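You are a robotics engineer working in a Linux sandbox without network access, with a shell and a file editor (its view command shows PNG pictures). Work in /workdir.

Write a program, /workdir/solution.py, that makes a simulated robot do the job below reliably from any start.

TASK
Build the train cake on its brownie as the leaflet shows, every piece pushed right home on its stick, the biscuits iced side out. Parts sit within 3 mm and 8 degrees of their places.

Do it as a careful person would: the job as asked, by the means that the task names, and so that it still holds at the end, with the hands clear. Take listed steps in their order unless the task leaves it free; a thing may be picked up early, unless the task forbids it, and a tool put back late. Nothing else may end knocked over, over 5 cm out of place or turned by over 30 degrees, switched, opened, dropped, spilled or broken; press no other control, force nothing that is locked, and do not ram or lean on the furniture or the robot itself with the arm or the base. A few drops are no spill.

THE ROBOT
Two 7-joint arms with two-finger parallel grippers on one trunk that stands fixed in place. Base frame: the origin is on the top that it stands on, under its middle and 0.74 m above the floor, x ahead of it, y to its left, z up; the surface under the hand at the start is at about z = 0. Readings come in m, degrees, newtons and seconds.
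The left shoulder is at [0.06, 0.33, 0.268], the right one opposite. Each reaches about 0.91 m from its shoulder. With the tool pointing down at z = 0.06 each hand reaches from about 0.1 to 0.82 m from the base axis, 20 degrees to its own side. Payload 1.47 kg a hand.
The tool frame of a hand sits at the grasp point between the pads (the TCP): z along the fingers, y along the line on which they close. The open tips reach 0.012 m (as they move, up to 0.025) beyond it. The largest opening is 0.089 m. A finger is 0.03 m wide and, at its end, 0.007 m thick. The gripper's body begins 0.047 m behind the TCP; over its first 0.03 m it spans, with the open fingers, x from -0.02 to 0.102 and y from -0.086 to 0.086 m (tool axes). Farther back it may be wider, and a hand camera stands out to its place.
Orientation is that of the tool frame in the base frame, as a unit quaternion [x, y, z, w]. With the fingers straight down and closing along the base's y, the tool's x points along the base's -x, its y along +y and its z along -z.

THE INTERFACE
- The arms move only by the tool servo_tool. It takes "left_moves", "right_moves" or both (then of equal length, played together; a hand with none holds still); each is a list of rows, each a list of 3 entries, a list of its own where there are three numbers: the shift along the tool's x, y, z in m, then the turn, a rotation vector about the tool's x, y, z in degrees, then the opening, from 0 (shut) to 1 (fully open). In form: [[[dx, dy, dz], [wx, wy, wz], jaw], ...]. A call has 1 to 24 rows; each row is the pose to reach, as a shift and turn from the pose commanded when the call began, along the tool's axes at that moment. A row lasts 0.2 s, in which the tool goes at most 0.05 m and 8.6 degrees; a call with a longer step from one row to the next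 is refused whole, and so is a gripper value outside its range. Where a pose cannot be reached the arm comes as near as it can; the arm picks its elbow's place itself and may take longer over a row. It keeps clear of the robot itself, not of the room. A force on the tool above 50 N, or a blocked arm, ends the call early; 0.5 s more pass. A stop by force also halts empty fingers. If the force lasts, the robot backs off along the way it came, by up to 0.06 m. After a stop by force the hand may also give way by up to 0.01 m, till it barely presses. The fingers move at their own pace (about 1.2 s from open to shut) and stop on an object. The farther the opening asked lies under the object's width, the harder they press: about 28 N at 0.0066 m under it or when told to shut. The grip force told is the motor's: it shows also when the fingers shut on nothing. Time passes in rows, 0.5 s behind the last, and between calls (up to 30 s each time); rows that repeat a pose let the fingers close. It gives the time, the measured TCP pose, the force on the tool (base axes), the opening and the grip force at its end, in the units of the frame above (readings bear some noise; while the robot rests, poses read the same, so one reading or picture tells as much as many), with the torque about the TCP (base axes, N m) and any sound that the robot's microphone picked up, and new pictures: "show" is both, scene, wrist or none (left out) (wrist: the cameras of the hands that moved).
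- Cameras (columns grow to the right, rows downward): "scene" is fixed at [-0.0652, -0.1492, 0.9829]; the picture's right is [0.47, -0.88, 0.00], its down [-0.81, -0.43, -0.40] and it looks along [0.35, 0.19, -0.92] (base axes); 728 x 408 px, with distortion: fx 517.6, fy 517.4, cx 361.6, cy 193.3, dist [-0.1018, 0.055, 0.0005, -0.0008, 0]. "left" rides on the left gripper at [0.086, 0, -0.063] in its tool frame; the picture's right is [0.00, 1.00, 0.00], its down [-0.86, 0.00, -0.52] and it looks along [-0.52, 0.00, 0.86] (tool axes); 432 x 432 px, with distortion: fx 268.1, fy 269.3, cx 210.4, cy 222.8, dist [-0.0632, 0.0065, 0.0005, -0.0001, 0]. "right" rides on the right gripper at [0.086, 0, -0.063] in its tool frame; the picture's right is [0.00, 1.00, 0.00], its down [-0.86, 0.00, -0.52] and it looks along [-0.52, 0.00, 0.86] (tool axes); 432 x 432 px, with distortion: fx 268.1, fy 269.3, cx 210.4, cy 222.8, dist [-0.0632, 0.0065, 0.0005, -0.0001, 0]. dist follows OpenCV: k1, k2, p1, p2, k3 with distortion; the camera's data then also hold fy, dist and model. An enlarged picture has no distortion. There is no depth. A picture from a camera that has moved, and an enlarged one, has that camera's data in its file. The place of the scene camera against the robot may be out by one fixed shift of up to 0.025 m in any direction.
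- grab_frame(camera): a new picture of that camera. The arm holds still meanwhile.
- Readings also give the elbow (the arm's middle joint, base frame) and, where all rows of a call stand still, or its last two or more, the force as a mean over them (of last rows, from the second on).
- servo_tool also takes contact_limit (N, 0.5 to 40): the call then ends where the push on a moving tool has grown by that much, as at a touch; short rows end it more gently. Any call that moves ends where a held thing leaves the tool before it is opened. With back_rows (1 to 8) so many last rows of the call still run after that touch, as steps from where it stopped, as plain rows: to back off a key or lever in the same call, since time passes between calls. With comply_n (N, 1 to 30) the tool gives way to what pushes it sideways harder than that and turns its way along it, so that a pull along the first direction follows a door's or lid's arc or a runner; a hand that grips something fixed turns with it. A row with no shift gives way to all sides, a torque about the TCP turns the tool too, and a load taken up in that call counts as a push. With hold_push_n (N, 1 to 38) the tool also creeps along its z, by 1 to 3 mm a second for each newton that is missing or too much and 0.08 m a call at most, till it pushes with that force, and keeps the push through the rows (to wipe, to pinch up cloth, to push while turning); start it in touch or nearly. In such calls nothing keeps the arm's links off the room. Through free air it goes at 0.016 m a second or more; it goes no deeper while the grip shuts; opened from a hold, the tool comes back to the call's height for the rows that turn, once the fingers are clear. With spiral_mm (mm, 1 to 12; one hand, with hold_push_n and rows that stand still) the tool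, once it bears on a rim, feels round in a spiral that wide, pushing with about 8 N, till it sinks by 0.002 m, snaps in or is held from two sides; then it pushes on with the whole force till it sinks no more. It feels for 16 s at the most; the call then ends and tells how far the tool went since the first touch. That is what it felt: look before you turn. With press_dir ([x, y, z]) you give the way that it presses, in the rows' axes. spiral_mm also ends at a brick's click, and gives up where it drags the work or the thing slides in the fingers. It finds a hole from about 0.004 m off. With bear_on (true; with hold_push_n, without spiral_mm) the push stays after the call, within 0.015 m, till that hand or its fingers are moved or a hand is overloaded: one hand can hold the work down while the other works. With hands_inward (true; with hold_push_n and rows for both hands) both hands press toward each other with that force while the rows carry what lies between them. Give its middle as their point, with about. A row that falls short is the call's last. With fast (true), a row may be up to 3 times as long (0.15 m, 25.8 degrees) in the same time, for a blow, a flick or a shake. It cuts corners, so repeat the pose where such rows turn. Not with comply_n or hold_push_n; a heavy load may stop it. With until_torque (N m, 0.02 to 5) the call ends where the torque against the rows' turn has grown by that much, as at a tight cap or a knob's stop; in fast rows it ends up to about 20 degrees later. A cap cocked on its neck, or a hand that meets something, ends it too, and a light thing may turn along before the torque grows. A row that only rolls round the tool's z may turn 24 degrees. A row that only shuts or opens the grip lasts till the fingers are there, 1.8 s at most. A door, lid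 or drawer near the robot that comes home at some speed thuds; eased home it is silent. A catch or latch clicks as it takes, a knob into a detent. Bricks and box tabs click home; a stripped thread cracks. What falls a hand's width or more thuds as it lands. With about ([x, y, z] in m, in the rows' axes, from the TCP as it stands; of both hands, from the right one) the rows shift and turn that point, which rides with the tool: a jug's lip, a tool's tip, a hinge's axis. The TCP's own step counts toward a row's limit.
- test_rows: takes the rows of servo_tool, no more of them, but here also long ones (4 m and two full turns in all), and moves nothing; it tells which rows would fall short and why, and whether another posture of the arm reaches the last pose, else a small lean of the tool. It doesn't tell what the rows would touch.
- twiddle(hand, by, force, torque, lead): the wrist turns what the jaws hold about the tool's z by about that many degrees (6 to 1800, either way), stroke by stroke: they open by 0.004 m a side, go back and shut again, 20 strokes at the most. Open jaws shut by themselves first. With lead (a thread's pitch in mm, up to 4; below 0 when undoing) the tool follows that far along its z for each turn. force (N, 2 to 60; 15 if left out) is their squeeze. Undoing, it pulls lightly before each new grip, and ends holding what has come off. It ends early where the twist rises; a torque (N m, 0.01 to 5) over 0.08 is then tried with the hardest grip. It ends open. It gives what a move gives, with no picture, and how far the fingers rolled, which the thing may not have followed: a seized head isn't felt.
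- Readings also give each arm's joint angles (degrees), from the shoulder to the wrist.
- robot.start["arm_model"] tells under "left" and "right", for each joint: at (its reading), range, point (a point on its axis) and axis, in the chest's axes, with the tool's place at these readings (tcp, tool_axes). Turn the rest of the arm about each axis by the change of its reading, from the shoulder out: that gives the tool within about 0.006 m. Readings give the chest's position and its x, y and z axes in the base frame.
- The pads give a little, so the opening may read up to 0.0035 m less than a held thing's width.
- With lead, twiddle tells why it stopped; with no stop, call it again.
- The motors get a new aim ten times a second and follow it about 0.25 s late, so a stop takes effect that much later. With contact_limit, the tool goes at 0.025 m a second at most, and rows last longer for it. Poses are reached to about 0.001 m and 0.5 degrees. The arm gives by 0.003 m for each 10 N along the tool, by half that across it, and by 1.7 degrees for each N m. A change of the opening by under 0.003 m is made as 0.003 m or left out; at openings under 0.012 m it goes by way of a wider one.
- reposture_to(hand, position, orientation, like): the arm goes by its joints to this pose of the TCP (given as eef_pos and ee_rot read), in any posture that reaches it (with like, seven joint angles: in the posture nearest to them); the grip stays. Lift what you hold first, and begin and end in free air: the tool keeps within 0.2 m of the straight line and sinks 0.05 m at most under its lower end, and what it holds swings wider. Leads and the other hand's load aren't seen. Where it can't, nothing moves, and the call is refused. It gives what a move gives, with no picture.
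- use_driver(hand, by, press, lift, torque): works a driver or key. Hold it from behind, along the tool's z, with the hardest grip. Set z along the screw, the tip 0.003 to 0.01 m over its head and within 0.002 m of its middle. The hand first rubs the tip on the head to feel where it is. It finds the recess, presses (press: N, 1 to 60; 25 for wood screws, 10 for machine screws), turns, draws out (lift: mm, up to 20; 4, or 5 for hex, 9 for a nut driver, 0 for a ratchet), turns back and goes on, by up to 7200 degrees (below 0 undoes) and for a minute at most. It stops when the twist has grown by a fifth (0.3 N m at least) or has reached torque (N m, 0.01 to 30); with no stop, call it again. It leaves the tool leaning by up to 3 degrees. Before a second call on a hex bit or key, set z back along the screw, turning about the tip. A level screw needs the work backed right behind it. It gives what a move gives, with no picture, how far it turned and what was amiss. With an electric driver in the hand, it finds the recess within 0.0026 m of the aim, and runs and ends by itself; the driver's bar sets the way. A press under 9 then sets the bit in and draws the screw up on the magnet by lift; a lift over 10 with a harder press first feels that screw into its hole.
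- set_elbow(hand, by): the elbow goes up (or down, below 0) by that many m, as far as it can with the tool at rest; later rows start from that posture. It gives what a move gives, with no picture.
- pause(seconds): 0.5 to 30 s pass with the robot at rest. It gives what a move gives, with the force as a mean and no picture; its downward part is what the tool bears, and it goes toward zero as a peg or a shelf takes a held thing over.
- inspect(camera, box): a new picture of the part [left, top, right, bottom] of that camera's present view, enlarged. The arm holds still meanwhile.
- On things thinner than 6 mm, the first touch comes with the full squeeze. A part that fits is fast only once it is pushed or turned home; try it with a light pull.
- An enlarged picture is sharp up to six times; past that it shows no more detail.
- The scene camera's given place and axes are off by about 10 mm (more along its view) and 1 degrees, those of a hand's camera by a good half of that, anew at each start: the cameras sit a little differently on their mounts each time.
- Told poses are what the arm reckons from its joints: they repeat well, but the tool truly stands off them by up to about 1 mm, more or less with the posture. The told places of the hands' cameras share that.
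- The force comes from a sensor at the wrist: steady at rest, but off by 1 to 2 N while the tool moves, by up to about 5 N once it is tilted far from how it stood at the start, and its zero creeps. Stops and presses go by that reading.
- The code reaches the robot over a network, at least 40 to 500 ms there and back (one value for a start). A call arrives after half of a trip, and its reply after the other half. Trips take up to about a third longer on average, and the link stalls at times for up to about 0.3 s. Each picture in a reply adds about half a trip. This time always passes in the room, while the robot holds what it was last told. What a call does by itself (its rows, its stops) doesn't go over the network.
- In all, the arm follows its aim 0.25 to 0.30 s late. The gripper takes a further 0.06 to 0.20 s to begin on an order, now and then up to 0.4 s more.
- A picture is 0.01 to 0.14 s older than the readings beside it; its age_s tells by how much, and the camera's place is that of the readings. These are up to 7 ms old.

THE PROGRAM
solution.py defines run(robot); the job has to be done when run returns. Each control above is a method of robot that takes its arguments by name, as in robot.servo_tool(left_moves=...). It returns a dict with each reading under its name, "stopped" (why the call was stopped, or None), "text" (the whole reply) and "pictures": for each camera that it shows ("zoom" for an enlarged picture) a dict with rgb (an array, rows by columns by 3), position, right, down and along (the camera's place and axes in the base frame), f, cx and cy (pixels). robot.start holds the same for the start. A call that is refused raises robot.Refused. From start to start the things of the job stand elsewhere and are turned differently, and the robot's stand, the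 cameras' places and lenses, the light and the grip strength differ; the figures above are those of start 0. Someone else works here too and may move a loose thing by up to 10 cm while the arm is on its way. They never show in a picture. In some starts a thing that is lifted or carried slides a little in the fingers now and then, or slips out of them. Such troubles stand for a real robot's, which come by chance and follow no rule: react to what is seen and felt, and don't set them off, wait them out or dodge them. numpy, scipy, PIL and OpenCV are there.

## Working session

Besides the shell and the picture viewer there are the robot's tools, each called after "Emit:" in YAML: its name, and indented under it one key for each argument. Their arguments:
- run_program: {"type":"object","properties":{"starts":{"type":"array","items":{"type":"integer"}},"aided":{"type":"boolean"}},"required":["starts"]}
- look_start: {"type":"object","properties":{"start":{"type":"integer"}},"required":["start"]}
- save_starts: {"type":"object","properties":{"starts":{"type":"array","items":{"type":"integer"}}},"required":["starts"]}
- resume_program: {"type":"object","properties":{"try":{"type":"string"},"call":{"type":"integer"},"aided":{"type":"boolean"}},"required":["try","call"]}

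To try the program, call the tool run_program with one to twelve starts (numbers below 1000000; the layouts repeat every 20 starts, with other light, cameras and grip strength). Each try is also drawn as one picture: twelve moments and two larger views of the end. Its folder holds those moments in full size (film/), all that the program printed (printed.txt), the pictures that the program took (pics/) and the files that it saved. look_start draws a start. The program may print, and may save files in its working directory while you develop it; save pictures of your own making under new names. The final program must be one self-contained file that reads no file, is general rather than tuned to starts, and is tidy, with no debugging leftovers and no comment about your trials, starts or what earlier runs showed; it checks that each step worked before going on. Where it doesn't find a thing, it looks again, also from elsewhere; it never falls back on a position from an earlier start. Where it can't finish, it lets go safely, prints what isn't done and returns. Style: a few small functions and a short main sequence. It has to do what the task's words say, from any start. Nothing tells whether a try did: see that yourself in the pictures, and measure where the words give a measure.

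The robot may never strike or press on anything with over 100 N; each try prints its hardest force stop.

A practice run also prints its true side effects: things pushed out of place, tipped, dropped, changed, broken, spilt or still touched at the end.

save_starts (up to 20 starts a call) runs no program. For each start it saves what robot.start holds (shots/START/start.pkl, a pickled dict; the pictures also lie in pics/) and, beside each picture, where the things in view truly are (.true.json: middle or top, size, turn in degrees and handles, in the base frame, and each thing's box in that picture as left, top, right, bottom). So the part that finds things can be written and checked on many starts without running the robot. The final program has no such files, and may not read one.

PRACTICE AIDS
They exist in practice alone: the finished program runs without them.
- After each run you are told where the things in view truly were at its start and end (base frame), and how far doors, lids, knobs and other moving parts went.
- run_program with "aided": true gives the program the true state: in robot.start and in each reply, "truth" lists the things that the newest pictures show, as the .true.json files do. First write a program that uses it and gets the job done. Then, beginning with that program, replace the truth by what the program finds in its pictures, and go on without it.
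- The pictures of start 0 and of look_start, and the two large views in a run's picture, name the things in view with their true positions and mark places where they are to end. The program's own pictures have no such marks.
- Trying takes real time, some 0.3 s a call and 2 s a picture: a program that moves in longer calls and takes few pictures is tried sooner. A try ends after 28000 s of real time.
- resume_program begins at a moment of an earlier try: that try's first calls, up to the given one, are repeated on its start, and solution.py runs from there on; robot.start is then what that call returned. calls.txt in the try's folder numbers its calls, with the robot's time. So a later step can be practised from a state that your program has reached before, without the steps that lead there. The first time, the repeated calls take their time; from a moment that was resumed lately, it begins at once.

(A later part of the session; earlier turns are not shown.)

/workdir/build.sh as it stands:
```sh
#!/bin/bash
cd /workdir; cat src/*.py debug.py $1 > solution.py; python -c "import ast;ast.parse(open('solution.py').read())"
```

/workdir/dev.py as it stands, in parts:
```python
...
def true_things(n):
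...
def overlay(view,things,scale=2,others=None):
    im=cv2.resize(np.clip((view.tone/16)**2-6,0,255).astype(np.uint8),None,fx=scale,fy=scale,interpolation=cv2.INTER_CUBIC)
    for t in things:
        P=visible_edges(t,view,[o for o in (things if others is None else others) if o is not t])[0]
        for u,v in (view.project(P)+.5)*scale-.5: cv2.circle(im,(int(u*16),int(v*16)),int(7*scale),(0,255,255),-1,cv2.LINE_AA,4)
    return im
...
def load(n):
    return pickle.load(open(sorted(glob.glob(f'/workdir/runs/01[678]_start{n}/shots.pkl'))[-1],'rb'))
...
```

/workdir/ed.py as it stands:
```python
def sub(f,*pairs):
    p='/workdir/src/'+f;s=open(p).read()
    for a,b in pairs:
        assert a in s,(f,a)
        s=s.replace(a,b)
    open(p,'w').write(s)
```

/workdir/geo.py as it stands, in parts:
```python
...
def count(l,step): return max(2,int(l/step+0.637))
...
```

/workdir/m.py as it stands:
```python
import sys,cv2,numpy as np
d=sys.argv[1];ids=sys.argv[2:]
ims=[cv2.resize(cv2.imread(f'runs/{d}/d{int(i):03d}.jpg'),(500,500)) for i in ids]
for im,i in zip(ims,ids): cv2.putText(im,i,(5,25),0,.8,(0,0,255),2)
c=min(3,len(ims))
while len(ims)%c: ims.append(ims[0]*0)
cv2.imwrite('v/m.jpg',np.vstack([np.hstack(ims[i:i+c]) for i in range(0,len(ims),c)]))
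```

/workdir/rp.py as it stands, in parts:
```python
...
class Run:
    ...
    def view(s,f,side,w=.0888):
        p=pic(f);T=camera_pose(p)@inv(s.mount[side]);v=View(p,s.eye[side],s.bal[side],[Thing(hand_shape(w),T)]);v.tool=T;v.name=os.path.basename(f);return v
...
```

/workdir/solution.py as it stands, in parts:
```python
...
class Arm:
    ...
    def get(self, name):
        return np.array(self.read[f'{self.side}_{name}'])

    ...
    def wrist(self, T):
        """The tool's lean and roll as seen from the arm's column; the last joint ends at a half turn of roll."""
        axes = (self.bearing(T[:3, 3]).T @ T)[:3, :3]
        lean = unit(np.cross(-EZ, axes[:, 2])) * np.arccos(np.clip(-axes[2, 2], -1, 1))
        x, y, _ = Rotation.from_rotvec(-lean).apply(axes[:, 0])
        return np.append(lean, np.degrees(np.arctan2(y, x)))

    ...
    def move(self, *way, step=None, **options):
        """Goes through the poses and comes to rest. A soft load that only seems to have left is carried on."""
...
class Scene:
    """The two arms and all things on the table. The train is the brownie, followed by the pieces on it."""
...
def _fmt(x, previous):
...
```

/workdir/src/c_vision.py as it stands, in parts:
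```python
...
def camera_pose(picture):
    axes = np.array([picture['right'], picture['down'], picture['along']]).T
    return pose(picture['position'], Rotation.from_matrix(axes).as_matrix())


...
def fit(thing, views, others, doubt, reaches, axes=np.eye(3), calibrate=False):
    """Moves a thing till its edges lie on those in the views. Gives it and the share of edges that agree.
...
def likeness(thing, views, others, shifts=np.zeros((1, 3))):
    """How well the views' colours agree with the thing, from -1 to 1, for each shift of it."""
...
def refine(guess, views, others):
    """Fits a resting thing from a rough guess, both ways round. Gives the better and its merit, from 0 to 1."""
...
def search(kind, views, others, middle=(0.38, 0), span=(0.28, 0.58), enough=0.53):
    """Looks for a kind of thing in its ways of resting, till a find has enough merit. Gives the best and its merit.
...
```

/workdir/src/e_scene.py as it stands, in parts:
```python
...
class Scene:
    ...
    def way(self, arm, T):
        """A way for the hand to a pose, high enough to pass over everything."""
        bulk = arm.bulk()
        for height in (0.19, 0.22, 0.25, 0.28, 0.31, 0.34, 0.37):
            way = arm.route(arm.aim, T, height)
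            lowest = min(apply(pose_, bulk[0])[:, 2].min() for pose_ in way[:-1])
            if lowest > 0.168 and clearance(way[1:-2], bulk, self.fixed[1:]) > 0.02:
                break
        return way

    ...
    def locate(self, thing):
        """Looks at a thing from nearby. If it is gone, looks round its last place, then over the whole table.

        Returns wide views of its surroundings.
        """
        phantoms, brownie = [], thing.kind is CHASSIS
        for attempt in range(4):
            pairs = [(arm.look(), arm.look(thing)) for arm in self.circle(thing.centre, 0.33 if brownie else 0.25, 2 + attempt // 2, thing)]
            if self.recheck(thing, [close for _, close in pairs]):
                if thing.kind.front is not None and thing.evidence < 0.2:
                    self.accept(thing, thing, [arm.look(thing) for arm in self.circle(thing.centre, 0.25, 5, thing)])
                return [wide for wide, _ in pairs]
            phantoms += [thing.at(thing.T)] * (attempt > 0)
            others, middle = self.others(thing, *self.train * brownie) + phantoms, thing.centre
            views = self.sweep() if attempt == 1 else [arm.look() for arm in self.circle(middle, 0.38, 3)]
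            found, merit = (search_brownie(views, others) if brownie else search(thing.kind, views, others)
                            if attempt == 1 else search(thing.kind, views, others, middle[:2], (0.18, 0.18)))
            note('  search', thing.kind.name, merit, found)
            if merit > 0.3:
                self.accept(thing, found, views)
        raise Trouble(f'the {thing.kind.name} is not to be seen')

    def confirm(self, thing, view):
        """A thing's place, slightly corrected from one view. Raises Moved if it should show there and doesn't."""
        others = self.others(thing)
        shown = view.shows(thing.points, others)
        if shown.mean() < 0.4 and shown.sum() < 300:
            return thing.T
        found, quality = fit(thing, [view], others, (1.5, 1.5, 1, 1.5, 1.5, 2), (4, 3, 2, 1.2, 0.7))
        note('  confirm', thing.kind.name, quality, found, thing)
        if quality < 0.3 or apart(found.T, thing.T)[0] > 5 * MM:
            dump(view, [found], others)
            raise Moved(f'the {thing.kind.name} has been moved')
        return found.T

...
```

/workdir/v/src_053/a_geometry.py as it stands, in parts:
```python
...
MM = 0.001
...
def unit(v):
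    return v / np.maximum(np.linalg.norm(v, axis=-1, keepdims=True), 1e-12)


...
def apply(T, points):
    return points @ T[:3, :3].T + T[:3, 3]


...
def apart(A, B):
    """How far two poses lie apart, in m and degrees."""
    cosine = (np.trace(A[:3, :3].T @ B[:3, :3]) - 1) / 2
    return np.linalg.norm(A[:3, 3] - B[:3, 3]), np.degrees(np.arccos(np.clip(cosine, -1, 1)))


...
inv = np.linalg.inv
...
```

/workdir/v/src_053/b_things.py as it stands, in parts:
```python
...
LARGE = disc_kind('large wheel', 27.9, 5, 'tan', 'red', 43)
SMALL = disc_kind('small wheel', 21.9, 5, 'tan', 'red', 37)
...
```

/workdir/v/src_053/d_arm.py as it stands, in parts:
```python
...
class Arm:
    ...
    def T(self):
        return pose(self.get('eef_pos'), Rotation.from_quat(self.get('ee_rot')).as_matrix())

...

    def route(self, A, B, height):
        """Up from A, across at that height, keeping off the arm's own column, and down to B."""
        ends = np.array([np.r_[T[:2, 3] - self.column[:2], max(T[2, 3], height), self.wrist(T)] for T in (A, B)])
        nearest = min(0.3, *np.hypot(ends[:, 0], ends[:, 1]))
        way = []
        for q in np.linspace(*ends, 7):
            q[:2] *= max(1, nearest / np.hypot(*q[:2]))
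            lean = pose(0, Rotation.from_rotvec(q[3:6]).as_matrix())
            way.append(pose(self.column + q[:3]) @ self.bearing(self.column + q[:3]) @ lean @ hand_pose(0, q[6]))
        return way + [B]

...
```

```bash
cd /workdir; awk '/===== cab [0-9]/,0' runs/053_start108/log.txt | grep -v "flips\|evidence" | cut -c1-200 | head -130
```

```text
1319 ===== cab 697.30 763.40
1331   recheck cab 0.83 @[303.6 -227.5 40.8] d<[-0.0 2.2 -1.0] [1.0 -0.6 0.2]>
1331   confirm brownie 0.77 @[258.6 -83.6 69.3] d<[1.6 0.1 1.1] [-0.1 0.1 0.0]>
1331   confirm cab 0.68 @[303.4 -227.8 41.1] d<[-0.3 -0.2 0.4] [0.0 0.1 -0.3]>
1331   confirm roof 0.58 @[348.3 -332.9 17.8] d<[-0.1 1.4 -1.5] [-2.4 1.6 -0.8]>
1331   confirm gumdrop 0.39 @[350.6 -416.8 32.3] d<[-0.1 0.3 -0.2] [-0.1 0.3 -0.1]>
1332 plan right 1.00 grasp 0.70 strain [0.0 0.1] crowd [0.0 0.1] checks 16 <[303.5 -227.7 77.4] az 61 lean 0 to -136> <[316.4 -84.6 136.5] az 89 lean 0 to 174>
1337   confirm cab 0.97 @[303.3 -227.4 41.9] d<[-0.4 0.0 1.1] [-0.2 0.1 -0.1]>
1339   confirm cab 0.92 @[303.1 -227.3 42.2] d<[-0.7 0.1 1.4] [-0.2 0.3 -0.4]>
     (d071)
1352   grip 45.50 46.5/2.2 46.5/2.0 46.5/1.8 46.5/2.4
1356   in hand 0.95 1 @[-0.4 0.2 36.5] d<[-0.2 0.2 -0.1] [0.1 -0.0 0.3]> 2.20
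     (d072)
1356 no plan 1 2
1357 plan right 1.22 grasp 0 strain [0.1] crowd [1.1] checks 2 <[316.2 -84.4 133.2] az 90 lean 0 to -146>
1362   confirm brownie 0.76 @[258.5 -82.0 68.6] d<[1.3 2.8 0.5] [0.9 0.3 0.3]>
1365   in hand 0.87 12 @[-0.4 -0.1 36.5] d<[0.1 -0.2 -0.0] [-0.1 0.1 -0.1]> 2.00
     (d073)
1367   base 0.74 @[257.9 -80.5 69.6] d<[0.8 3.2 1.4] [-0.0 0.2 0.1]> [74.1 73.7]
     (d074)
1372   in hand 0.85 12 @[-0.4 -0.1 36.5] d<[-0.1 -0.1 -0.0] [0.1 -0.0 0.0]> 1.80
     (d075)
1374   base 0.72 @[258.0 -81.6 68.9] d<[0.1 -0.7 -0.7] [0.3 0.1 0.2]> [71.8 72.4]
     (d076)
1379     out 83.40 push 0.20 side [-0.3 0.0 -0.0] g 1.80 [-0.3 -0.1 -0.0]
1381     out 80.40 push 0.60 side [-0.2 -0.2 -0.0] g 1.70 [-0.4 -0.2 -0.2]
1382     out 77.40 push 0.30 side [-0.5 -0.2 -0.0] g 2.50 [-0.3 -0.1 0.2]
1385     out 74.40 push 0.20 side [0.1 -0.1 -0.0] g 1.40 [-0.2 -0.1 -0.0]
1388     out 54.40 push 0.10 side [-0.1 0.0 -0.0] g 2.00 [-0.3 -0.1 0.2]
1392     out 34.40 push -0.30 side [-0.8 0.1 -0.0] g 1.70 [-0.6 -0.4 0.4]
1397     out 14.40 push 0.30 side [-0.1 0.3 0.0] g 1.90 [-0.7 -0.3 -0.5]
1400     out 6.80 push 0.70 side [-0.8 0.2 -0.0] g 1.30 [-0.8 -0.4 -0.1]
1400   felt to 6.80
1406   base 0.74 @[257.6 -81.7 69.0] d<[-0.4 0.4 0.0] [0.5 0.1 -0.2]> [73.8 73.4]
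     (d077)
1407   seated cab 0.87 1 <[-0.2 -0.4 0.5] [-0.7 0.2 0.5]>
     (d078)
1407 ===== roof 697.30 828.30
1416   recheck roof 0.87 @[347.8 -333.0 18.7] d<[-0.5 1.7 -0.6] [-0.4 0.8 0.0]>
1416   confirm brownie 0.72 @[258.5 -84.2 69.7] d<[1.2 -3.1 0.7] [-0.6 -0.3 -0.2]>
1416   confirm roof 0.68 @[347.6 -333.3 18.3] d<[-0.1 -0.2 -0.4] [0.4 -0.2 0.1]>
1416   confirm gumdrop 0.54 @[351.2 -416.3 32.1] d<[0.6 0.8 -0.3] [0.9 -0.0 -0.3]>
1419 plan right 1.38 grasp 0.70 strain [0.2 0.1] crowd [0.4 0.0] checks 78 <[347.7 -333.0 30.4] az 86 lean 0 to -137> <[317.6 -83.4 147.5] az -1 lean 1 to -95>
1425   confirm roof 0.98 @[348.0 -332.2 20.8] d<[0.3 0.9 2.1] [0.3 -0.1 -0.1]>
1427   confirm roof 0.87 @[347.7 -332.3 19.9] d<[-0.0 0.7 1.2] [0.2 -0.1 0.0]>
     (d079)
1437   grip 64.70 69.6/13.2 69.6/13.1 69.6/13.0 69.6/13.0
1442   in hand 0.77 6 @[0.1 -0.0 12.7] d<[-0.0 0.0 0.1] [-0.2 -0.3 -0.4]> 12.40
     (d080)
1443 plan right 0.14 grasp 0 strain [0.1] crowd [0.0] checks 2 <[317.5 -83.5 148.4] az -1 lean 1 to -106>
1452 TROUBLE stopped in row 18 (right hand): the held thing left the tool; the commanded pose is now the measured one
1467   recheck roof 0.14 @[308.9 -99.0 18.1] d<[-13.5 22.3 1.1] [-0.7 -1.0 -103.4]>
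1485   search roof 0.39 @[328.2 -235.4 29.4]
1498   recheck roof 0.56 @[328.1 -234.9 29.9] d<[-0.2 0.4 0.5] [-0.1 0.6 -0.1]>
1498   confirm brownie 0.74 @[258.5 -83.6 69.4] d<[1.1 -2.6 0.5] [-0.6 -0.2 -0.1]>
1498   confirm roof 0.44 @[328.1 -235.7 28.7] d<[0.1 -0.7 -1.2] [0.7 -0.8 0.2]>
1498   confirm gumdrop 0.48 @[351.0 -416.7 32.0] d<[0.3 0.4 -0.5] [-0.1 0.3 -0.1]>
1500 plan right 1.00 grasp 0.00 strain [0.4 0.3] crowd [0.2 0.1] checks 6 <[325.8 -235.4 39.4] az 10 lean 16 to -169> <[319.6 -83.4 145.3] az -1 lean 10 to -5>
1503   confirm roof 0.54 @[327.9 -234.5 31.1] d<[-0.1 0.5 1.2] [0.1 -0.7 0.1]>
1506   confirm roof 0.55 @[327.0 -234.6 31.3] d<[-1.0 0.4 1.5] [0.2 -0.6 0.2]>
     (d081)
1515   grip 64.70 69.6/10.8 69.6/11.1 69.6/10.7 69.6/10.8
1519   in hand 0.55 6 @[-1.6 0.3 10.6] d<[-0.7 0.3 0.2] [0.1 -0.3 0.2]> 10.50
     (d082)
1519 plan right 0.39 grasp 0 strain [0.3] crowd [0.1] checks 2 <[320.9 -83.0 146.0] az -0 lean 9 to -3>
1525   confirm brownie 0.77 @[258.2 -82.3 69.0] d<[0.6 -1.2 0.1] [-0.5 -0.0 0.0]>
1528   in hand 0.54 6 @[-1.6 -0.0 10.7] d<[-0.1 -0.3 0.1] [0.1 -0.4 0.1]> 11.00
     (d083)
1530   base 0.69 @[258.1 -82.8 68.6] d<[0.7 -1.3 -0.4] [-0.1 -0.2 -0.0]> [68.8 68.1]
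     (d084)
1534   in hand 0.57 6 @[-1.6 -0.2 10.6] d<[0.1 -0.2 -0.1] [0.0 0.2 -0.0]> 10.20
     (d085)
1535   base 0.67 @[258.2 -83.1 68.5] d<[-0.1 -0.3 -0.1] [-0.0 0.1 -0.0]> [67.0 67.4]
     (d086)
1539     out 15.50 push 0.20 side [-0.4 0.0 -0.0] g 10.80 [-0.0 0.3 0.1]
1540     out 12.50 push 0.00 side [-0.3 0.0 -0.0] g 10.00 [-0.0 0.4 -0.1]
1545     out 9.50 push 2.60 side [-0.7 0.0 -0.0] g 13.20 [-0.1 -0.4 0.4]
1545   felt to 9.50
1547 plan right 0.41 grasp 0 strain [0.3] crowd [0.1] checks 2 <[321.3 -84.7 145.6] az -1 lean 9 to -1>
1552   in hand 0.53 6 @[-1.7 -0.2 8.3] d<[-0.2 0.1 -2.3] [-0.5 -0.6 -0.6]> 12.90
     (d087)
1554   base 0.72 @[258.2 -82.6 68.6] d<[0.1 0.3 0.1] [-0.2 -0.1 0.0]> [71.6 71.7]
     (d088)
1558   in hand 0.54 6 @[-1.9 0.0 8.8] d<[-0.2 0.1 0.6] [0.8 0.3 0.6]> 12.40
     (d089)
1559   base 0.71 @[257.9 -83.0 68.4] d<[-0.4 -0.4 -0.2] [-0.0 0.1 -0.0]> [71.4 71.1]
     (d090)
1563     out 15.50 push -0.20 side [0.5 0.4 0.0] g 13.10 [0.1 0.3 -0.6]
1565     out 12.50 push 0.20 side [0.1 0.1 0.0] g 12.30 [-0.0 0.1 -0.5]
1567     out 9.50 push 2.90 side [-0.3 -0.6 -0.0] g 13.20 [0.2 0.3 -0.0]
1567   felt to 9.50
1570 plan right 0.40 grasp 0 strain [0.3] crowd [0.1] checks 2 <[321.0 -84.1 143.7] az -0 lean 9 to 1>
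1574   in hand 0.53 6 @[-2.1 0.0 7.5] d<[-0.3 0.0 -1.3] [-0.2 -0.4 -0.3]> 12.80
     (d091)
1575   base 0.75 @[258.0 -82.6 68.6] d<[0.2 0.3 0.2] [-0.1 -0.1 0.0]> [74.6 74.6]
     (d092)
1580   in hand 0.54 6 @[-2.2 0.1 7.8] d<[-0.1 0.1 0.3] [-0.0 0.2 0.2]> 12.30
     (d093)
1581   base 0.70 @[257.8 -83.1 68.3] d<[-0.3 -0.4 -0.4] [0.1 0.1 -0.0]> [70.5 71.1]
     (d094)
1586     out 15.50 push 0.00 side [0.4 -0.1 -0.0] g 12.70 [-0.2 0.1 0.0]
1587     out 12.50 push -0.30 side [-0.1 -0.0 -0.0] g 12.50 [-0.0 0.4 0.0]
1591     out 9.50 push 0.20 side [0.2 -0.1 -0.0] g 13.00 [-0.1 0.3 0.5]
1595     out 6.50 push 5.81 side [-0.2 -1.1 -0.0] g 12.90 [-0.1 0.3 1.0]
1595   felt to 6.50
1599 TROUBLE the roof does not go on
1601 plan right 0.65 grasp 0 strain [0.2] crowd [0.4] checks 3 <[294.9 -316.6 32.3] az 90 lean 9 to 93>
1614     out 9 push 2.00 side [-0.4 0.0 0.0] g 12.70 [-0.1 -0.1 0.3]
1614   felt to 9
1632   recheck roof 0.56 @[295.8 -320.6 30.4] d<[0.9 -0.5 2.2] [0.1 -0.2 0.0]>
1632   confirm brownie 0.70 @[258.8 -84.1 69.3] d<[1.3 -1.5 1.1] [-0.5 -0.2 -0.1]>
1632   confirm roof 0.52 @[296.0 -321.4 30.9] d<[0.2 -0.7 0.4] [-0.1 -0.1 0.0]>
1632   confirm gumdrop 0.51 @[350.6 -415.8 31.8] d<[-0.1 1.3 -0.7] [0.5 -0.2 -0.1]>
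1637 plan right 0.33 grasp 0.00 strain [0.1 0.1] crowd [0.0 0.1] checks 8 <[295.8 -320.7 40.1] az 90 lean 0 to -145> <[317.8 -84.4 144.8] az -1 lean 0 to -100>
1640   confirm roof 0.54 @[295.9 -320.3 32.4] d<[0.1 0.5 2.0] [0.7 -0.1 0.1]>
1642   confirm roof 0.51 @[295.3 -319.9 31.9] d<[-0.5 0.8 1.4] [0.3 -0.2 0.1]>
     (d095)
1651   grip 64.70 69.6/11.5 69.6/11.6 69.6/10.9 69.6/11.2
1655   in hand 0.51 6 @[-0.3 -0.0 10.1] d<[-0.1 0.1 0.1] [-0.4 -0.4 0.0]> 11.50
     (d096)
1656 plan right 0.16 grasp 0 strain [0.1] crowd [0.0] checks 2 <[318.0 -84.6 145.3] az -1 lean 1 to -112>
1662   confirm brownie 0.78 @[257.9 -82.2 68.8] d<[0.3 0.5 0.5] [-0.4 -0.2 0.2]>
1665   in hand 0.52 6 @[-0.4 0.0 9.8] d<[-0.0 -0.0 -0.3] [0.3 0.1 0.4]> 11.40
     (d097)
1666   base 0.80 @[258.0 -82.4 69.0] d<[0.3 0.6 0.7] [-0.2 -0.1 0.1]> [79.9]
     (d098)
1671   in hand 0.49 6 @[-0.4 -0.1 9.5] d<[-0.0 -0.1 -0.3] [-0.0 0.1 -0.0]> 11.50
     (d099)
1672   base 0.71 @[257.6 -82.5 68.5] d<[-0.4 -0.2 -0.5] [-0.0 -0.0 0.0]> [70.7 70.2]
     (d100)
```

```bash
cd /workdir; cat xbuild.sh; cat > x_park.py <<'E'
def run(robot):
    scene = Scene(robot)
    for arm in scene.arms: print(arm.side, _fmt(arm.T, None), arm.get('joint angles'), arm.wrist(arm.T))
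    arm = scene.arms[1]
    way = scene.way(arm, arm.parking)
    print([_fmt(T, None) for T in way])
    try:
        arm.move(*way)
    except Trouble as t:
        print('TROUBLE', t, arm.read['text'][:600])
    print(_fmt(arm.T, None), arm.get('joint angles'))
E
./xbuild.sh x_park.py; tail -15 solution.py | head -5; python m.py 053_start108 80 81 82 83 86 96
```

```text
#!/bin/bash
# experiment build: library + experiment's run() + debug helpers
cat src/*.py $1 debug.py > solution.py
    import threadpoolctl; threadpoolctl.threadpool_limits(1)
except Exception as _e:
    import os as _os; print('threads', _os.environ.get('OMP_NUM_THREADS'), _os.environ.get('OPENBLAS_NUM_THREADS'), file=_LOG)

_init = View.__init__
```

Emit:
run_program:
  starts: [102,109]

```text
start 102: the program ran to its end; ended at 3 s after 1 calls; force stops 0; side effects: none; picture: runs/054_start102/film.png
truly, at the start (base frame, m): brownie chassis middle [0.304, -0.028, 0.069], turned -88.0 degrees; small biscuit wheel middle [0.245, 0.13, 0.037], turned -90.0 degrees; large biscuit wheel middle [0.245, 0.215, 0.043], turned -90.0 degrees; ring sweet middle [0.245, 0.295, 0.035], turned -90.0 degrees; small biscuit wheel middle [0.245, -0.18, 0.037], turned -90.0 degrees; large biscuit wheel middle [0.245, -0.265, 0.043], turned -90.0 degrees; ring sweet middle [0.245, -0.345, 0.035], turned -90.0 degrees; swiss roll boiler middle [0.433, 0.141, 0.033], turned 83.0 degrees; chocolate biscuit middle [0.32, -0.345, 0.04], turned -90.0 degrees; cake cab middle [0.328, -0.163, 0.042], turned 100.0 degrees; chocolate roof middle [0.424, -0.193, 0.019], turned 36.0 degrees; wafer funnel middle [0.317, 0.319, 0.019], turned -14.0 degrees; gumdrop dome middle [0.302,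 -0.29, 0.028], turned 112.0 degrees; train cake leaflet middle [0.605, -0.025, 0.133], turned -90.0 degrees; second train cake board middle [0.325, -0.265, 0.016], turned -90.0 degrees; first train cake board middle [0.325, 0.215, 0.016], turned -90.0 degrees
truly, at the end (base frame, m): brownie chassis middle [0.304, -0.028, 0.069], turned -88.0 degrees; small biscuit wheel middle [0.245, 0.13, 0.037], turned -90.0 degrees; large biscuit wheel middle [0.245, 0.215, 0.043], turned -90.0 degrees; ring sweet middle [0.245, 0.295, 0.035], turned -90.0 degrees; small biscuit wheel middle [0.245, -0.18, 0.037], turned -90.0 degrees; large biscuit wheel middle [0.245, -0.265, 0.043], turned -90.0 degrees; ring sweet middle [0.245, -0.345, 0.035], turned -90.0 degrees; swiss roll boiler middle [0.433, 0.141, 0.033], turned 83.0 degrees; chocolate biscuit middle [0.32, -0.345, 0.04], turned -90.0 degrees; cake cab middle [0.328, -0.163, 0.042], turned 100.0 degrees; chocolate roof middle [0.424, -0.193, 0.019], turned 36.0 degrees; wafer funnel middle [0.317, 0.319, 0.019], turned -14.0 degrees; gumdrop dome middle [0.302, -0.29, 0.028], turned 112.0 degrees; train cake leaflet middle [0.605, -0.025, 0.133], turned -90.0 degrees; first train cake board middle [0.325, 0.215, 0.016], turned -90.0 degrees; second train cake board middle [0.325, -0.265, 0.016], turned -90.0 degrees
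left <[388.7 47.4 301.5] az 180 lean 0 to -180> [  32.5   -9.     7.6  114.4    1.2   74.4 -140.4] [   0.           -0.            0.         -139.31268648]
right <[420.9 -334.8 306.7] az 180 lean 0 to -180> [  61.6  -37.9  -46.6  125.   -26.7   83.8 -155.2] [   0.          -0.           0.        -179.2380063]
['<[420.9 -334.8 306.7] az -180 lean 0 to -90>', '<[385.8 -387.3 305.6] az -159 lean 0 to -69>', '<[350.6 -439.9 304.5] az -139 lean 0 to -49>', '<[315.4 -492.4 303.4] az -120 lean 0 to -30>', '<[280.3 -544.9 302.2] az -101 lean 0 to -11>', '<[245.1 -597.5 301.1] az -81 lean 0 to 9>', '<[210.0 -650.0 300.0] az -60 lean 0 to 30>', '<[210.0 -650.0 300.0] az -60 lean 0 to 30>']
TROUBLE the arm fell short time: 2.6
left_eef_pos: [0.3888, 0.0476, 0.3015]
left_ee_rot: [0.0, 1.0, 0.0, 0.0]
left_contact_force: [0.1, 0.2, -0.2]
left_wrist_torque: [-0.02, 0.02, 0.01]
left_opening: 0.089
left_grasp_force: 0.0
left_joint angles: [32.5, -9.0, 7.6, 114.4, 1.2, 74.4, -140.4]
left_elbow: [0.0608, 0.3209, 0.566]
right_eef_pos: [0.326, -0.4781, 0.3031]
right_ee_rot: [-0.463, 0.886, 0.002, -0.001]
right_contact_force: [-0.1, 0.3, 0.0]
right_wrist_torque: [-0.03, -0.01, 0.0]
right_opening: 0.089
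right_grasp_force: 0.2
right_joint angles: [110.0, -108.6, -21.6, 122.4, -59.5, 156.2, -175.2]
right_elbow: [0.1788,
<[326.0 -478.1 303.1] az -125 lean 0 to -36> [ 110.  -108.6  -21.6  122.4  -59.5  156.2 -175.2]

start 109: the program ran to its end; ended at 3 s after 1 calls; force stops 0; side effects: none; picture: runs/054_start109/film.png
truly, at the start (base frame, m): brownie chassis middle [0.26, 0.014, 0.069], turned -96.0 degrees; small biscuit wheel middle [0.194, 0.178, 0.037], turned -97.0 degrees; large biscuit wheel middle [0.204, 0.263, 0.043], turned -97.0 degrees; ring sweet middle [0.213, 0.342, 0.035], turned -97.0 degrees; small biscuit wheel middle [0.203, -0.137, 0.037], turned -96.0 degrees; large biscuit wheel middle [0.194, -0.222, 0.043], turned -96.0 degrees; ring sweet middle [0.185, -0.301, 0.035], turned -96.0 degrees; swiss roll boiler middle [0.371, 0.189, 0.033], turned 21.0 degrees; chocolate biscuit middle [0.26, -0.309, 0.04], turned -96.0 degrees; cake cab middle [0.259, -0.137, 0.042], turned 77.0 degrees; chocolate roof middle [0.381, -0.257, 0.019], turned -93.0 degrees; wafer funnel middle [0.302, 0.345, 0.019], turned -53.0 degrees; gumdrop dome middle [0.36, -0.135, 0.028], turned -9.0 degrees; train cake leaflet middle [0.539, 0.0, 0.133], turned -90.0 degrees; second train cake board middle [0.273, -0.23, 0.016], turned -96.0 degrees; first train cake board middle [0.283, 0.253, 0.016], turned -97.0 degrees
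truly, at the end (base frame, m): brownie chassis middle [0.26, 0.014, 0.069], turned -96.0 degrees; small biscuit wheel middle [0.194, 0.178, 0.037], turned -97.0 degrees; large biscuit wheel middle [0.204, 0.263, 0.043], turned -97.0 degrees; ring sweet middle [0.213, 0.342, 0.035], turned -97.0 degrees; small biscuit wheel middle [0.203, -0.137, 0.037], turned -96.0 degrees; large biscuit wheel middle [0.194, -0.222, 0.043], turned -96.0 degrees; ring sweet middle [0.185, -0.301, 0.035], turned -96.0 degrees; swiss roll boiler middle [0.371, 0.189, 0.033], turned 21.0 degrees; chocolate biscuit middle [0.26, -0.309, 0.04], turned -96.0 degrees; cake cab middle [0.259, -0.137, 0.042], turned 77.0 degrees; chocolate roof middle [0.381, -0.257, 0.019], turned -93.0 degrees; wafer funnel middle [0.302, 0.345, 0.019], turned -53.0 degrees; gumdrop dome middle [0.36, -0.135, 0.028], turned -9.0 degrees; train cake leaflet middle [0.539, 0.0, 0.133], turned -90.0 degrees; second train cake board middle [0.273, -0.23, 0.016], turned -96.0 degrees; first train cake board middle [0.283, 0.253, 0.016], turned -97.0 degrees
left <[381.7 85.8 332.7] az 180 lean 0 to -45> [ 3.730e+01 -1.450e+01 -1.000e-01  1.148e+02  0.000e+00  7.990e+01
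 -1.428e+02] [ 3.86572545e-04  2.80188205e-03 -0.00000000e+00 -1.42912737e+02]
right <[494.6 -330.8 260.5] az 180 lean 0 to -180> [  78.6  -26.1  -68.1  118.9  -25.3   73.  -159.4] [ 3.68153878e-06 -1.99999594e-03  0.00000000e+00 -1.79894532e+02]
['<[494.6 -330.8 260.5] az 180 lean 0 to -180>', '<[447.2 -384.0 267.1] az -157 lean 0 to 172>', '<[399.7 -437.2 273.7] az -136 lean 0 to 163>', '<[352.3 -490.4 280.2] az -116 lean 0 to 151>', '<[304.9 -543.6 286.8] az -98 lean 0 to 139>', '<[257.4 -596.8 293.4] az -79 lean 0 to 127>', '<[210.0 -650.0 300.0] az -60 lean 0 to 30>', '<[210.0 -650.0 300.0] az -60 lean 0 to 30>']
TROUBLE the arm fell short time: 2.5
left_eef_pos: [0.3818, 0.0858, 0.3327]
left_ee_rot: [0.0, 1.0, 0.001, -0.001]
left_contact_force: [-0.1, 0.0, 0.0]
left_wrist_torque: [0.0, -0.02, 0.0]
left_opening: 0.0888
left_grasp_force: 0.2
left_joint angles: [37.3, -14.5, -0.1, 114.8, 0.0, 79.9, -142.8]
left_elbow: [0.0421, 0.344, 0.5649]
right_eef_pos: [0.3824, -0.4566, 0.2759]
right_ee_rot: [-0.431, 0.903, 0.0, 0.002]
right_contact_force: [0.0, 0.4, -0.2]
right_wrist_torque: [-0.07, -0.01, 0.0]
right_opening: 0.0888
right_grasp_force: 0.1
right_joint angles: [116.4, -112.1, -25.5, 122.2, -72.7, 155.1, -175.4]
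right_elbow: [0.
<[382.4 -456.6 275.9] az -129 lean 0 to -154> [ 116.4 -112.1  -25.5  122.2  -72.7  155.1 -175.4]
```

View /workdir/v/m.jpg

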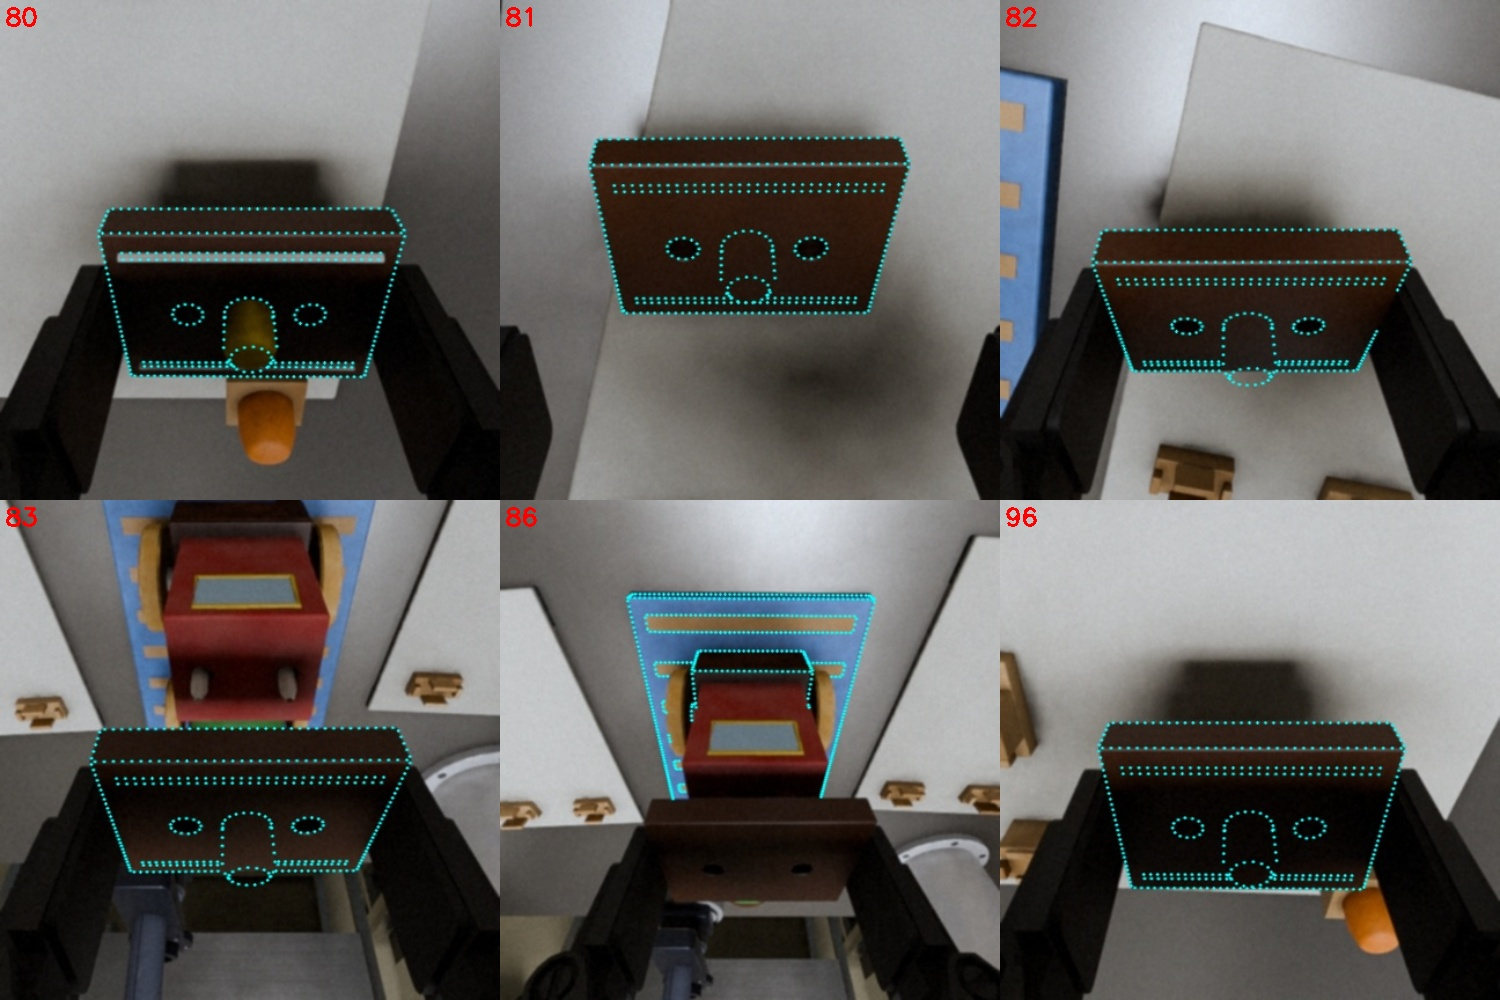

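```bash
cd /workdir; export OMP_NUM_THREADS=1 OPENBLAS_NUM_THREADS=1; ./build.sh; cat > t52.py <<'E'
from rp import *
r=Run('053_start107');TT=true_things(r.n);W=min([t for t in TT if t.kind is LARGE],key=lambda t:abs(t.T[1,3]-.319))
O=[t for t in TT if t is not W and not(t.kind is SMALL and t.T[1,3]>0)]
Z=[f for f in r.files if 'zoom' in f]
sel=[]
for f in Z:
    q=json.load(open(f[:-4]+'.json'));x=apply(inv(camera_pose(q)),W.centre)
    if np.hypot(q['cx']+q['f']*x[0]/x[2]-216,q['cy']+q['f']*x[1]/x[2]-216)<50: sel.append(f)
print(sel[:6])
V=[r.view(f,'left',.0497) for f in sel[:3]]
print([unit(v.eye-W.centre) for v in V])
th,m=refine(W,V[:2],O);print(m,(th.centre-W.centre)*1e3)
for reaches in ((2,1.2,.7),(3,2,1.2,.7),(4.8,4.8,3.4,2.4,1.4,1.2,.7)):
    t2,q=fit(W,V[:2],O,(8,8,3,4,4,15),reaches);print(reaches,q,likeness(t2,V[:2],O),(t2.centre-W.centre)*1e3)
ims=[overlay(v,[W],1,O) for v in V]+[overlay(v,[th],1,O) for v in V]
cv2.imwrite('v/m.jpg',np.vstack([np.hstack(ims[:3]),np.hstack(ims[3:])])[...,::-1])
E
python t52.py
```

```text
left 0.7173984272608126 [ 6.36  0.48 -4.72]
right 0.7933125717095558 [-5.23  0.68  7.86]
['/workdir/runs/053_start107/pics/115_zoom.png', '/workdir/runs/053_start107/pics/120_zoom.png', '/workdir/runs/053_start107/pics/126_zoom.png', '/workdir/runs/053_start107/pics/135_zoom.png', '/workdir/runs/053_start107/pics/140_zoom.png', '/workdir/runs/053_start107/pics/146_zoom.png']
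[array([0.13, 0.57, 0.81]), array([ 0.08, -0.58,  0.81]), array([ 0.29, -0.3 ,  0.91])]
0.5602220741032095 [ 0.13 -5.91 -4.2 ]
(2, 1.2, 0.7) 0.6165413533834586 [0.47] [ 0.13 -5.91 -4.21]
(3, 2, 1.2, 0.7) 0.635678391959799 [0.47] [ 0.13 -5.91 -4.21]
(4.8, 4.8, 3.4, 2.4, 1.4, 1.2, 0.7) 0.6582914572864321 [0.47] [ 0.13 -5.92 -4.21]
```

View /workdir/v/m.jpg

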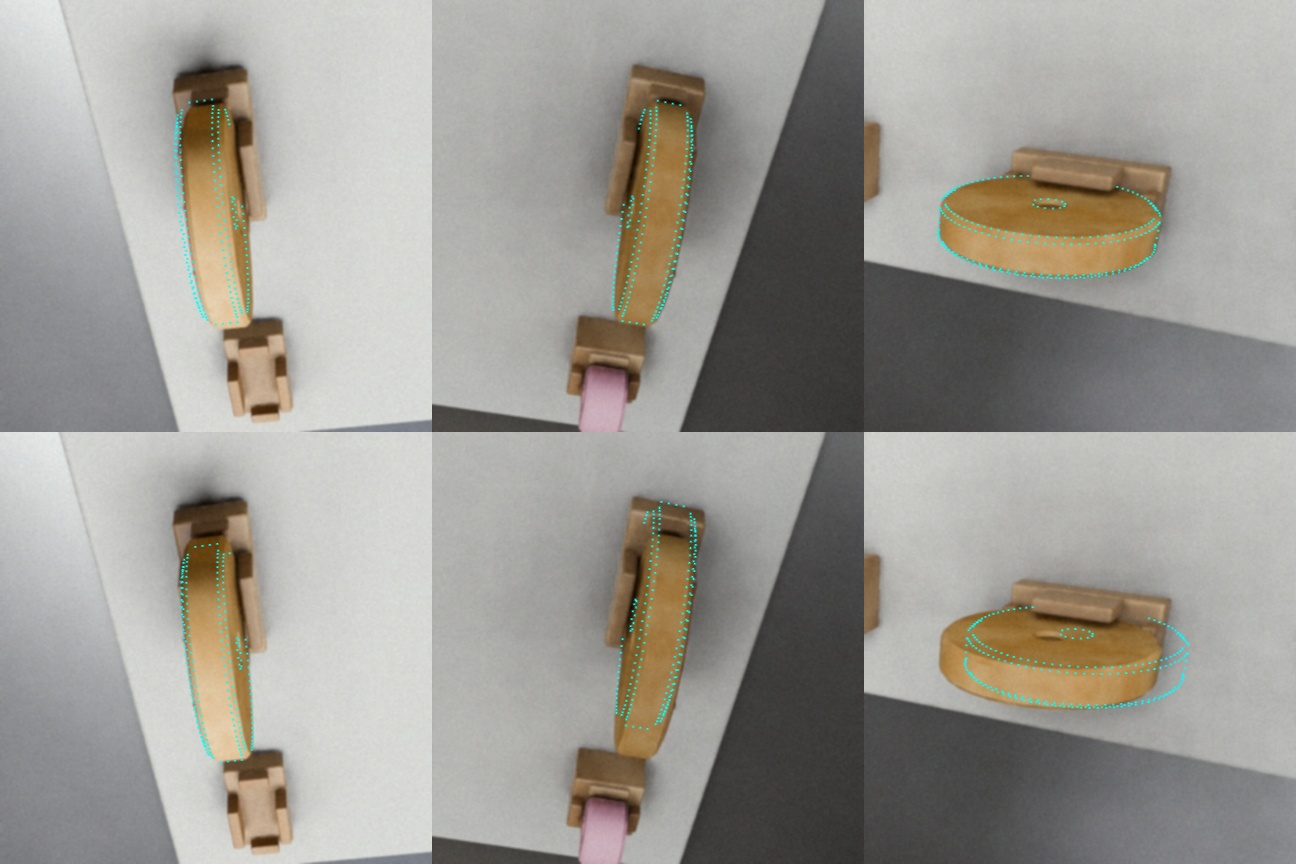

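```bash
cd /workdir; export OMP_NUM_THREADS=1 OPENBLAS_NUM_THREADS=1; PYTHONPATH=. python - <<'E'
from ed import sub
sub('d_arm.py',('''        nearest = min(0.3, *np.hypot(ends[:, 0], ends[:, 1]))
''','''        ends[0, 6] += 360 * round((self.sign * self.get('joint angles')[6] - ends[0, 6]) / 360)
        nearest = min(0.3, *np.hypot(ends[:, 0], ends[:, 1]))
'''),('''    def route(self, A, B, height):
        """Up from A, across at that height, keeping off the arm's own column, and down to B."""
        ends = np.array([np.r_[T[:2, 3] - self.column[:2], max(T[2, 3], height), self.wrist(T)] for T in (A, B)])
''','''    def route(self, B, height):
        """Up, across at that height, and down to B, keeping off the arm's own column and the end of its last joint."""
        ends = np.array([np.r_[T[:2, 3] - self.column[:2], max(T[2, 3], height), self.wrist(T)] for T in (self.aim, B)])
'''))
sub('e_scene.py',("arm.route(arm.aim, T, height)","arm.route(T, height)"),
("0.33 if brownie else 0.25, 2 + attempt // 2, thing)]","0.33 if brownie else 0.25, 3, thing)]"),
("        if quality < 0.3 or apart(found.T, thing.T)[0] > 5 * MM:","        if quality < (0.3 if apart(found.T, thing.T)[0] < 5 * MM else 0.75):"))
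E
python - <<'E'
import glob,re,collections,numpy as np
slides=collections.defaultdict(list);n=collections.Counter()
for f in sorted(glob.glob('/workdir/runs/0[345][0-9]_start*/log.txt')):
    if '/051_' in f: continue
    step=None;k=0;plan=None
    for l in open(f):
        m=re.search(r'===== (.*?) \d',l)
        if m: step=m[1].split()[-1] if 'door' not in l else 'door'
        if ' plan ' in l and l.count('<')==2: plan=re.search(r'grasp (\S+)',l)[1]
        if ' grip ' in l: k=0;n[step,plan if step=='roof' else '']+=1
        m=re.search(r'in hand (\S+) \d+ @\[(.*?)\] d<\[(.*?)\]',l)
        if m:
            d=[float(x) for x in m[3].split()]
            if k>0 and d[2]>2 and step in('wheel','door','roof','buffer') and float(m[1])>.6: slides[step].append(d[2])
            k+=1
        if 'TROUBLE' in l and ('left the tool' in l or 'in the fingers' in l): print(f.split('/')[3],step,'grasp',plan,'k',k,l[:90].strip())
print(n)
for s,v in slides.items(): print(s,sorted(v))
E
```

```text
034_start34 roof grasp 0.00 k 1 1297 TROUBLE stopped in row 11 (right hand): the held thing left the tool; the commanded p
034_start34 dome grasp 2.06 k 6 1470 TROUBLE stopped in row 4 (right hand): the held thing left the tool; the commanded po
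034_start36 buffer grasp 3.47 k 3 774 TROUBLE the ring sweet is not to be seen in the fingers
034_start46 buffer grasp 3.47 k 3 840 TROUBLE the ring sweet is not to be seen in the fingers
034_start46 boiler grasp 0.00 k 1 987 TROUBLE the boiler is not to be seen in the fingers
034_start48 boiler grasp 0.00 k 1 884 TROUBLE the boiler is not to be seen in the fingers
035_start68 roof grasp 0.70 k 1 1428 TROUBLE stopped in row 9 (right hand): the held thing left the tool; the commanded po
035_start68 roof grasp 0.70 k 1 1477 TROUBLE stopped in row 7 (right hand): the held thing left the tool; the commanded po
037_start50 boiler grasp 0.00 k 0 1050 TROUBLE stopped in row 5 (left hand): the held thing left the tool; the commanded pos
037_start50 boiler grasp 0.00 k 2 1233 TROUBLE the boiler is not to be seen in the fingers
037_start51 boiler grasp 0.70 k 2 1076 TROUBLE the boiler is not to be seen in the fingers
037_start58 boiler grasp 0.00 k 1 939 TROUBLE the boiler is not to be seen in the fingers
037_start58 boiler grasp 0.00 k 1 982 TROUBLE the boiler is not to be seen in the fingers
037_start58 boiler grasp 0.00 k 0 1023 TROUBLE stopped in row 9 (left hand): the held thing left the tool; the commanded pos
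037_start58 boiler grasp 0.00 k 1 1197 TROUBLE the boiler is not to be seen in the fingers
037_start58 boiler grasp 0.56 k 2 1244 TROUBLE the boiler is not to be seen in the fingers
037_start63 boiler grasp 0.00 k 0 910 TROUBLE stopped in row 6 (right hand): the held thing left the tool; the commanded po
037_start63 boiler grasp 0.00 k 0 990 TROUBLE stopped in row 6 (right hand): the held thing left the tool; the commanded po
037_start63 boiler grasp 0.00 k 2 1060 TROUBLE the boiler is not to be seen in the fingers
037_start63 boiler grasp 0.00 k 1 1455 TROUBLE the boiler is not to be seen in the fingers
037_start63 boiler grasp 0.00 k 1 1611 TROUBLE the boiler is not to be seen in the fingers
037_start63 boiler grasp 0.00 k 1 1685 TROUBLE the boiler is not to be seen in the fingers
037_start74 boiler grasp 0.00 k 0 1307 TROUBLE stopped in row 10 (left hand): the held thing left the tool; the commanded po
037_start74 boiler grasp 0.00 k 4 1839 TROUBLE the boiler is not to be seen in the fingers
037_start74 boiler grasp 0.00 k 1 2026 TROUBLE the boiler is not to be seen in the fingers
037_start74 boiler grasp 0.00 k 1 2098 TROUBLE the boiler is not to be seen in the fingers
038_start58 boiler grasp 0.00 k 4 827 TROUBLE the boiler is not to be seen in the fingers
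038_start66 cab grasp 0.70 k 1 1096 TROUBLE the cab is not to be seen in the fingers
038_start67 boiler grasp 0.00 k 3 1027 TROUBLE stopped in row 2 (left hand): the held thing left the tool; the commanded pos
048_start67 cab grasp 0.70 k 4 1500 TROUBLE the cab is not to be seen in the fingers
048_start70 cab grasp 0.70 k 3 1210 TROUBLE the cab is not to be seen in the fingers
048_start71 wheel grasp 0.81 k 1 816 TROUBLE the large wheel is not to be seen in the fingers
048_start71 wheel grasp 0.00 k 1 1186 TROUBLE the large wheel is not to be seen in the fingers
048_start76 boiler grasp 0.00 k 1 1141 TROUBLE stopped in row 7 (left hand): the held thing left the tool; the commanded pos
052_start101 boiler grasp 0.00 k 2 1343 TROUBLE the boiler is not to be seen in the fingers
053_start106 boiler grasp 0.00 k 0 1353 TROUBLE stopped in row 7 (right hand): the held thing left the tool; the commanded po
053_start108 roof grasp 0.70 k 1 1452 TROUBLE stopped in row 18 (right hand): the held thing left the tool; the commanded p
Counter({('wheel', ''): 374, ('buffer', ''): 213, ('boiler', ''): 195, ('dome', ''): 124, ('cab', ''): 118, ('funnel', ''): 92, ('door', ''): 87, ('roof', '0.70'): 60, ('roof', '0.00'): 39})
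buffer [2.2, 2.5, 2.9]
wheel [2.4, 2.7, 3.3, 4.1, 6.8]
door [3.7]
roof [4.8]
```

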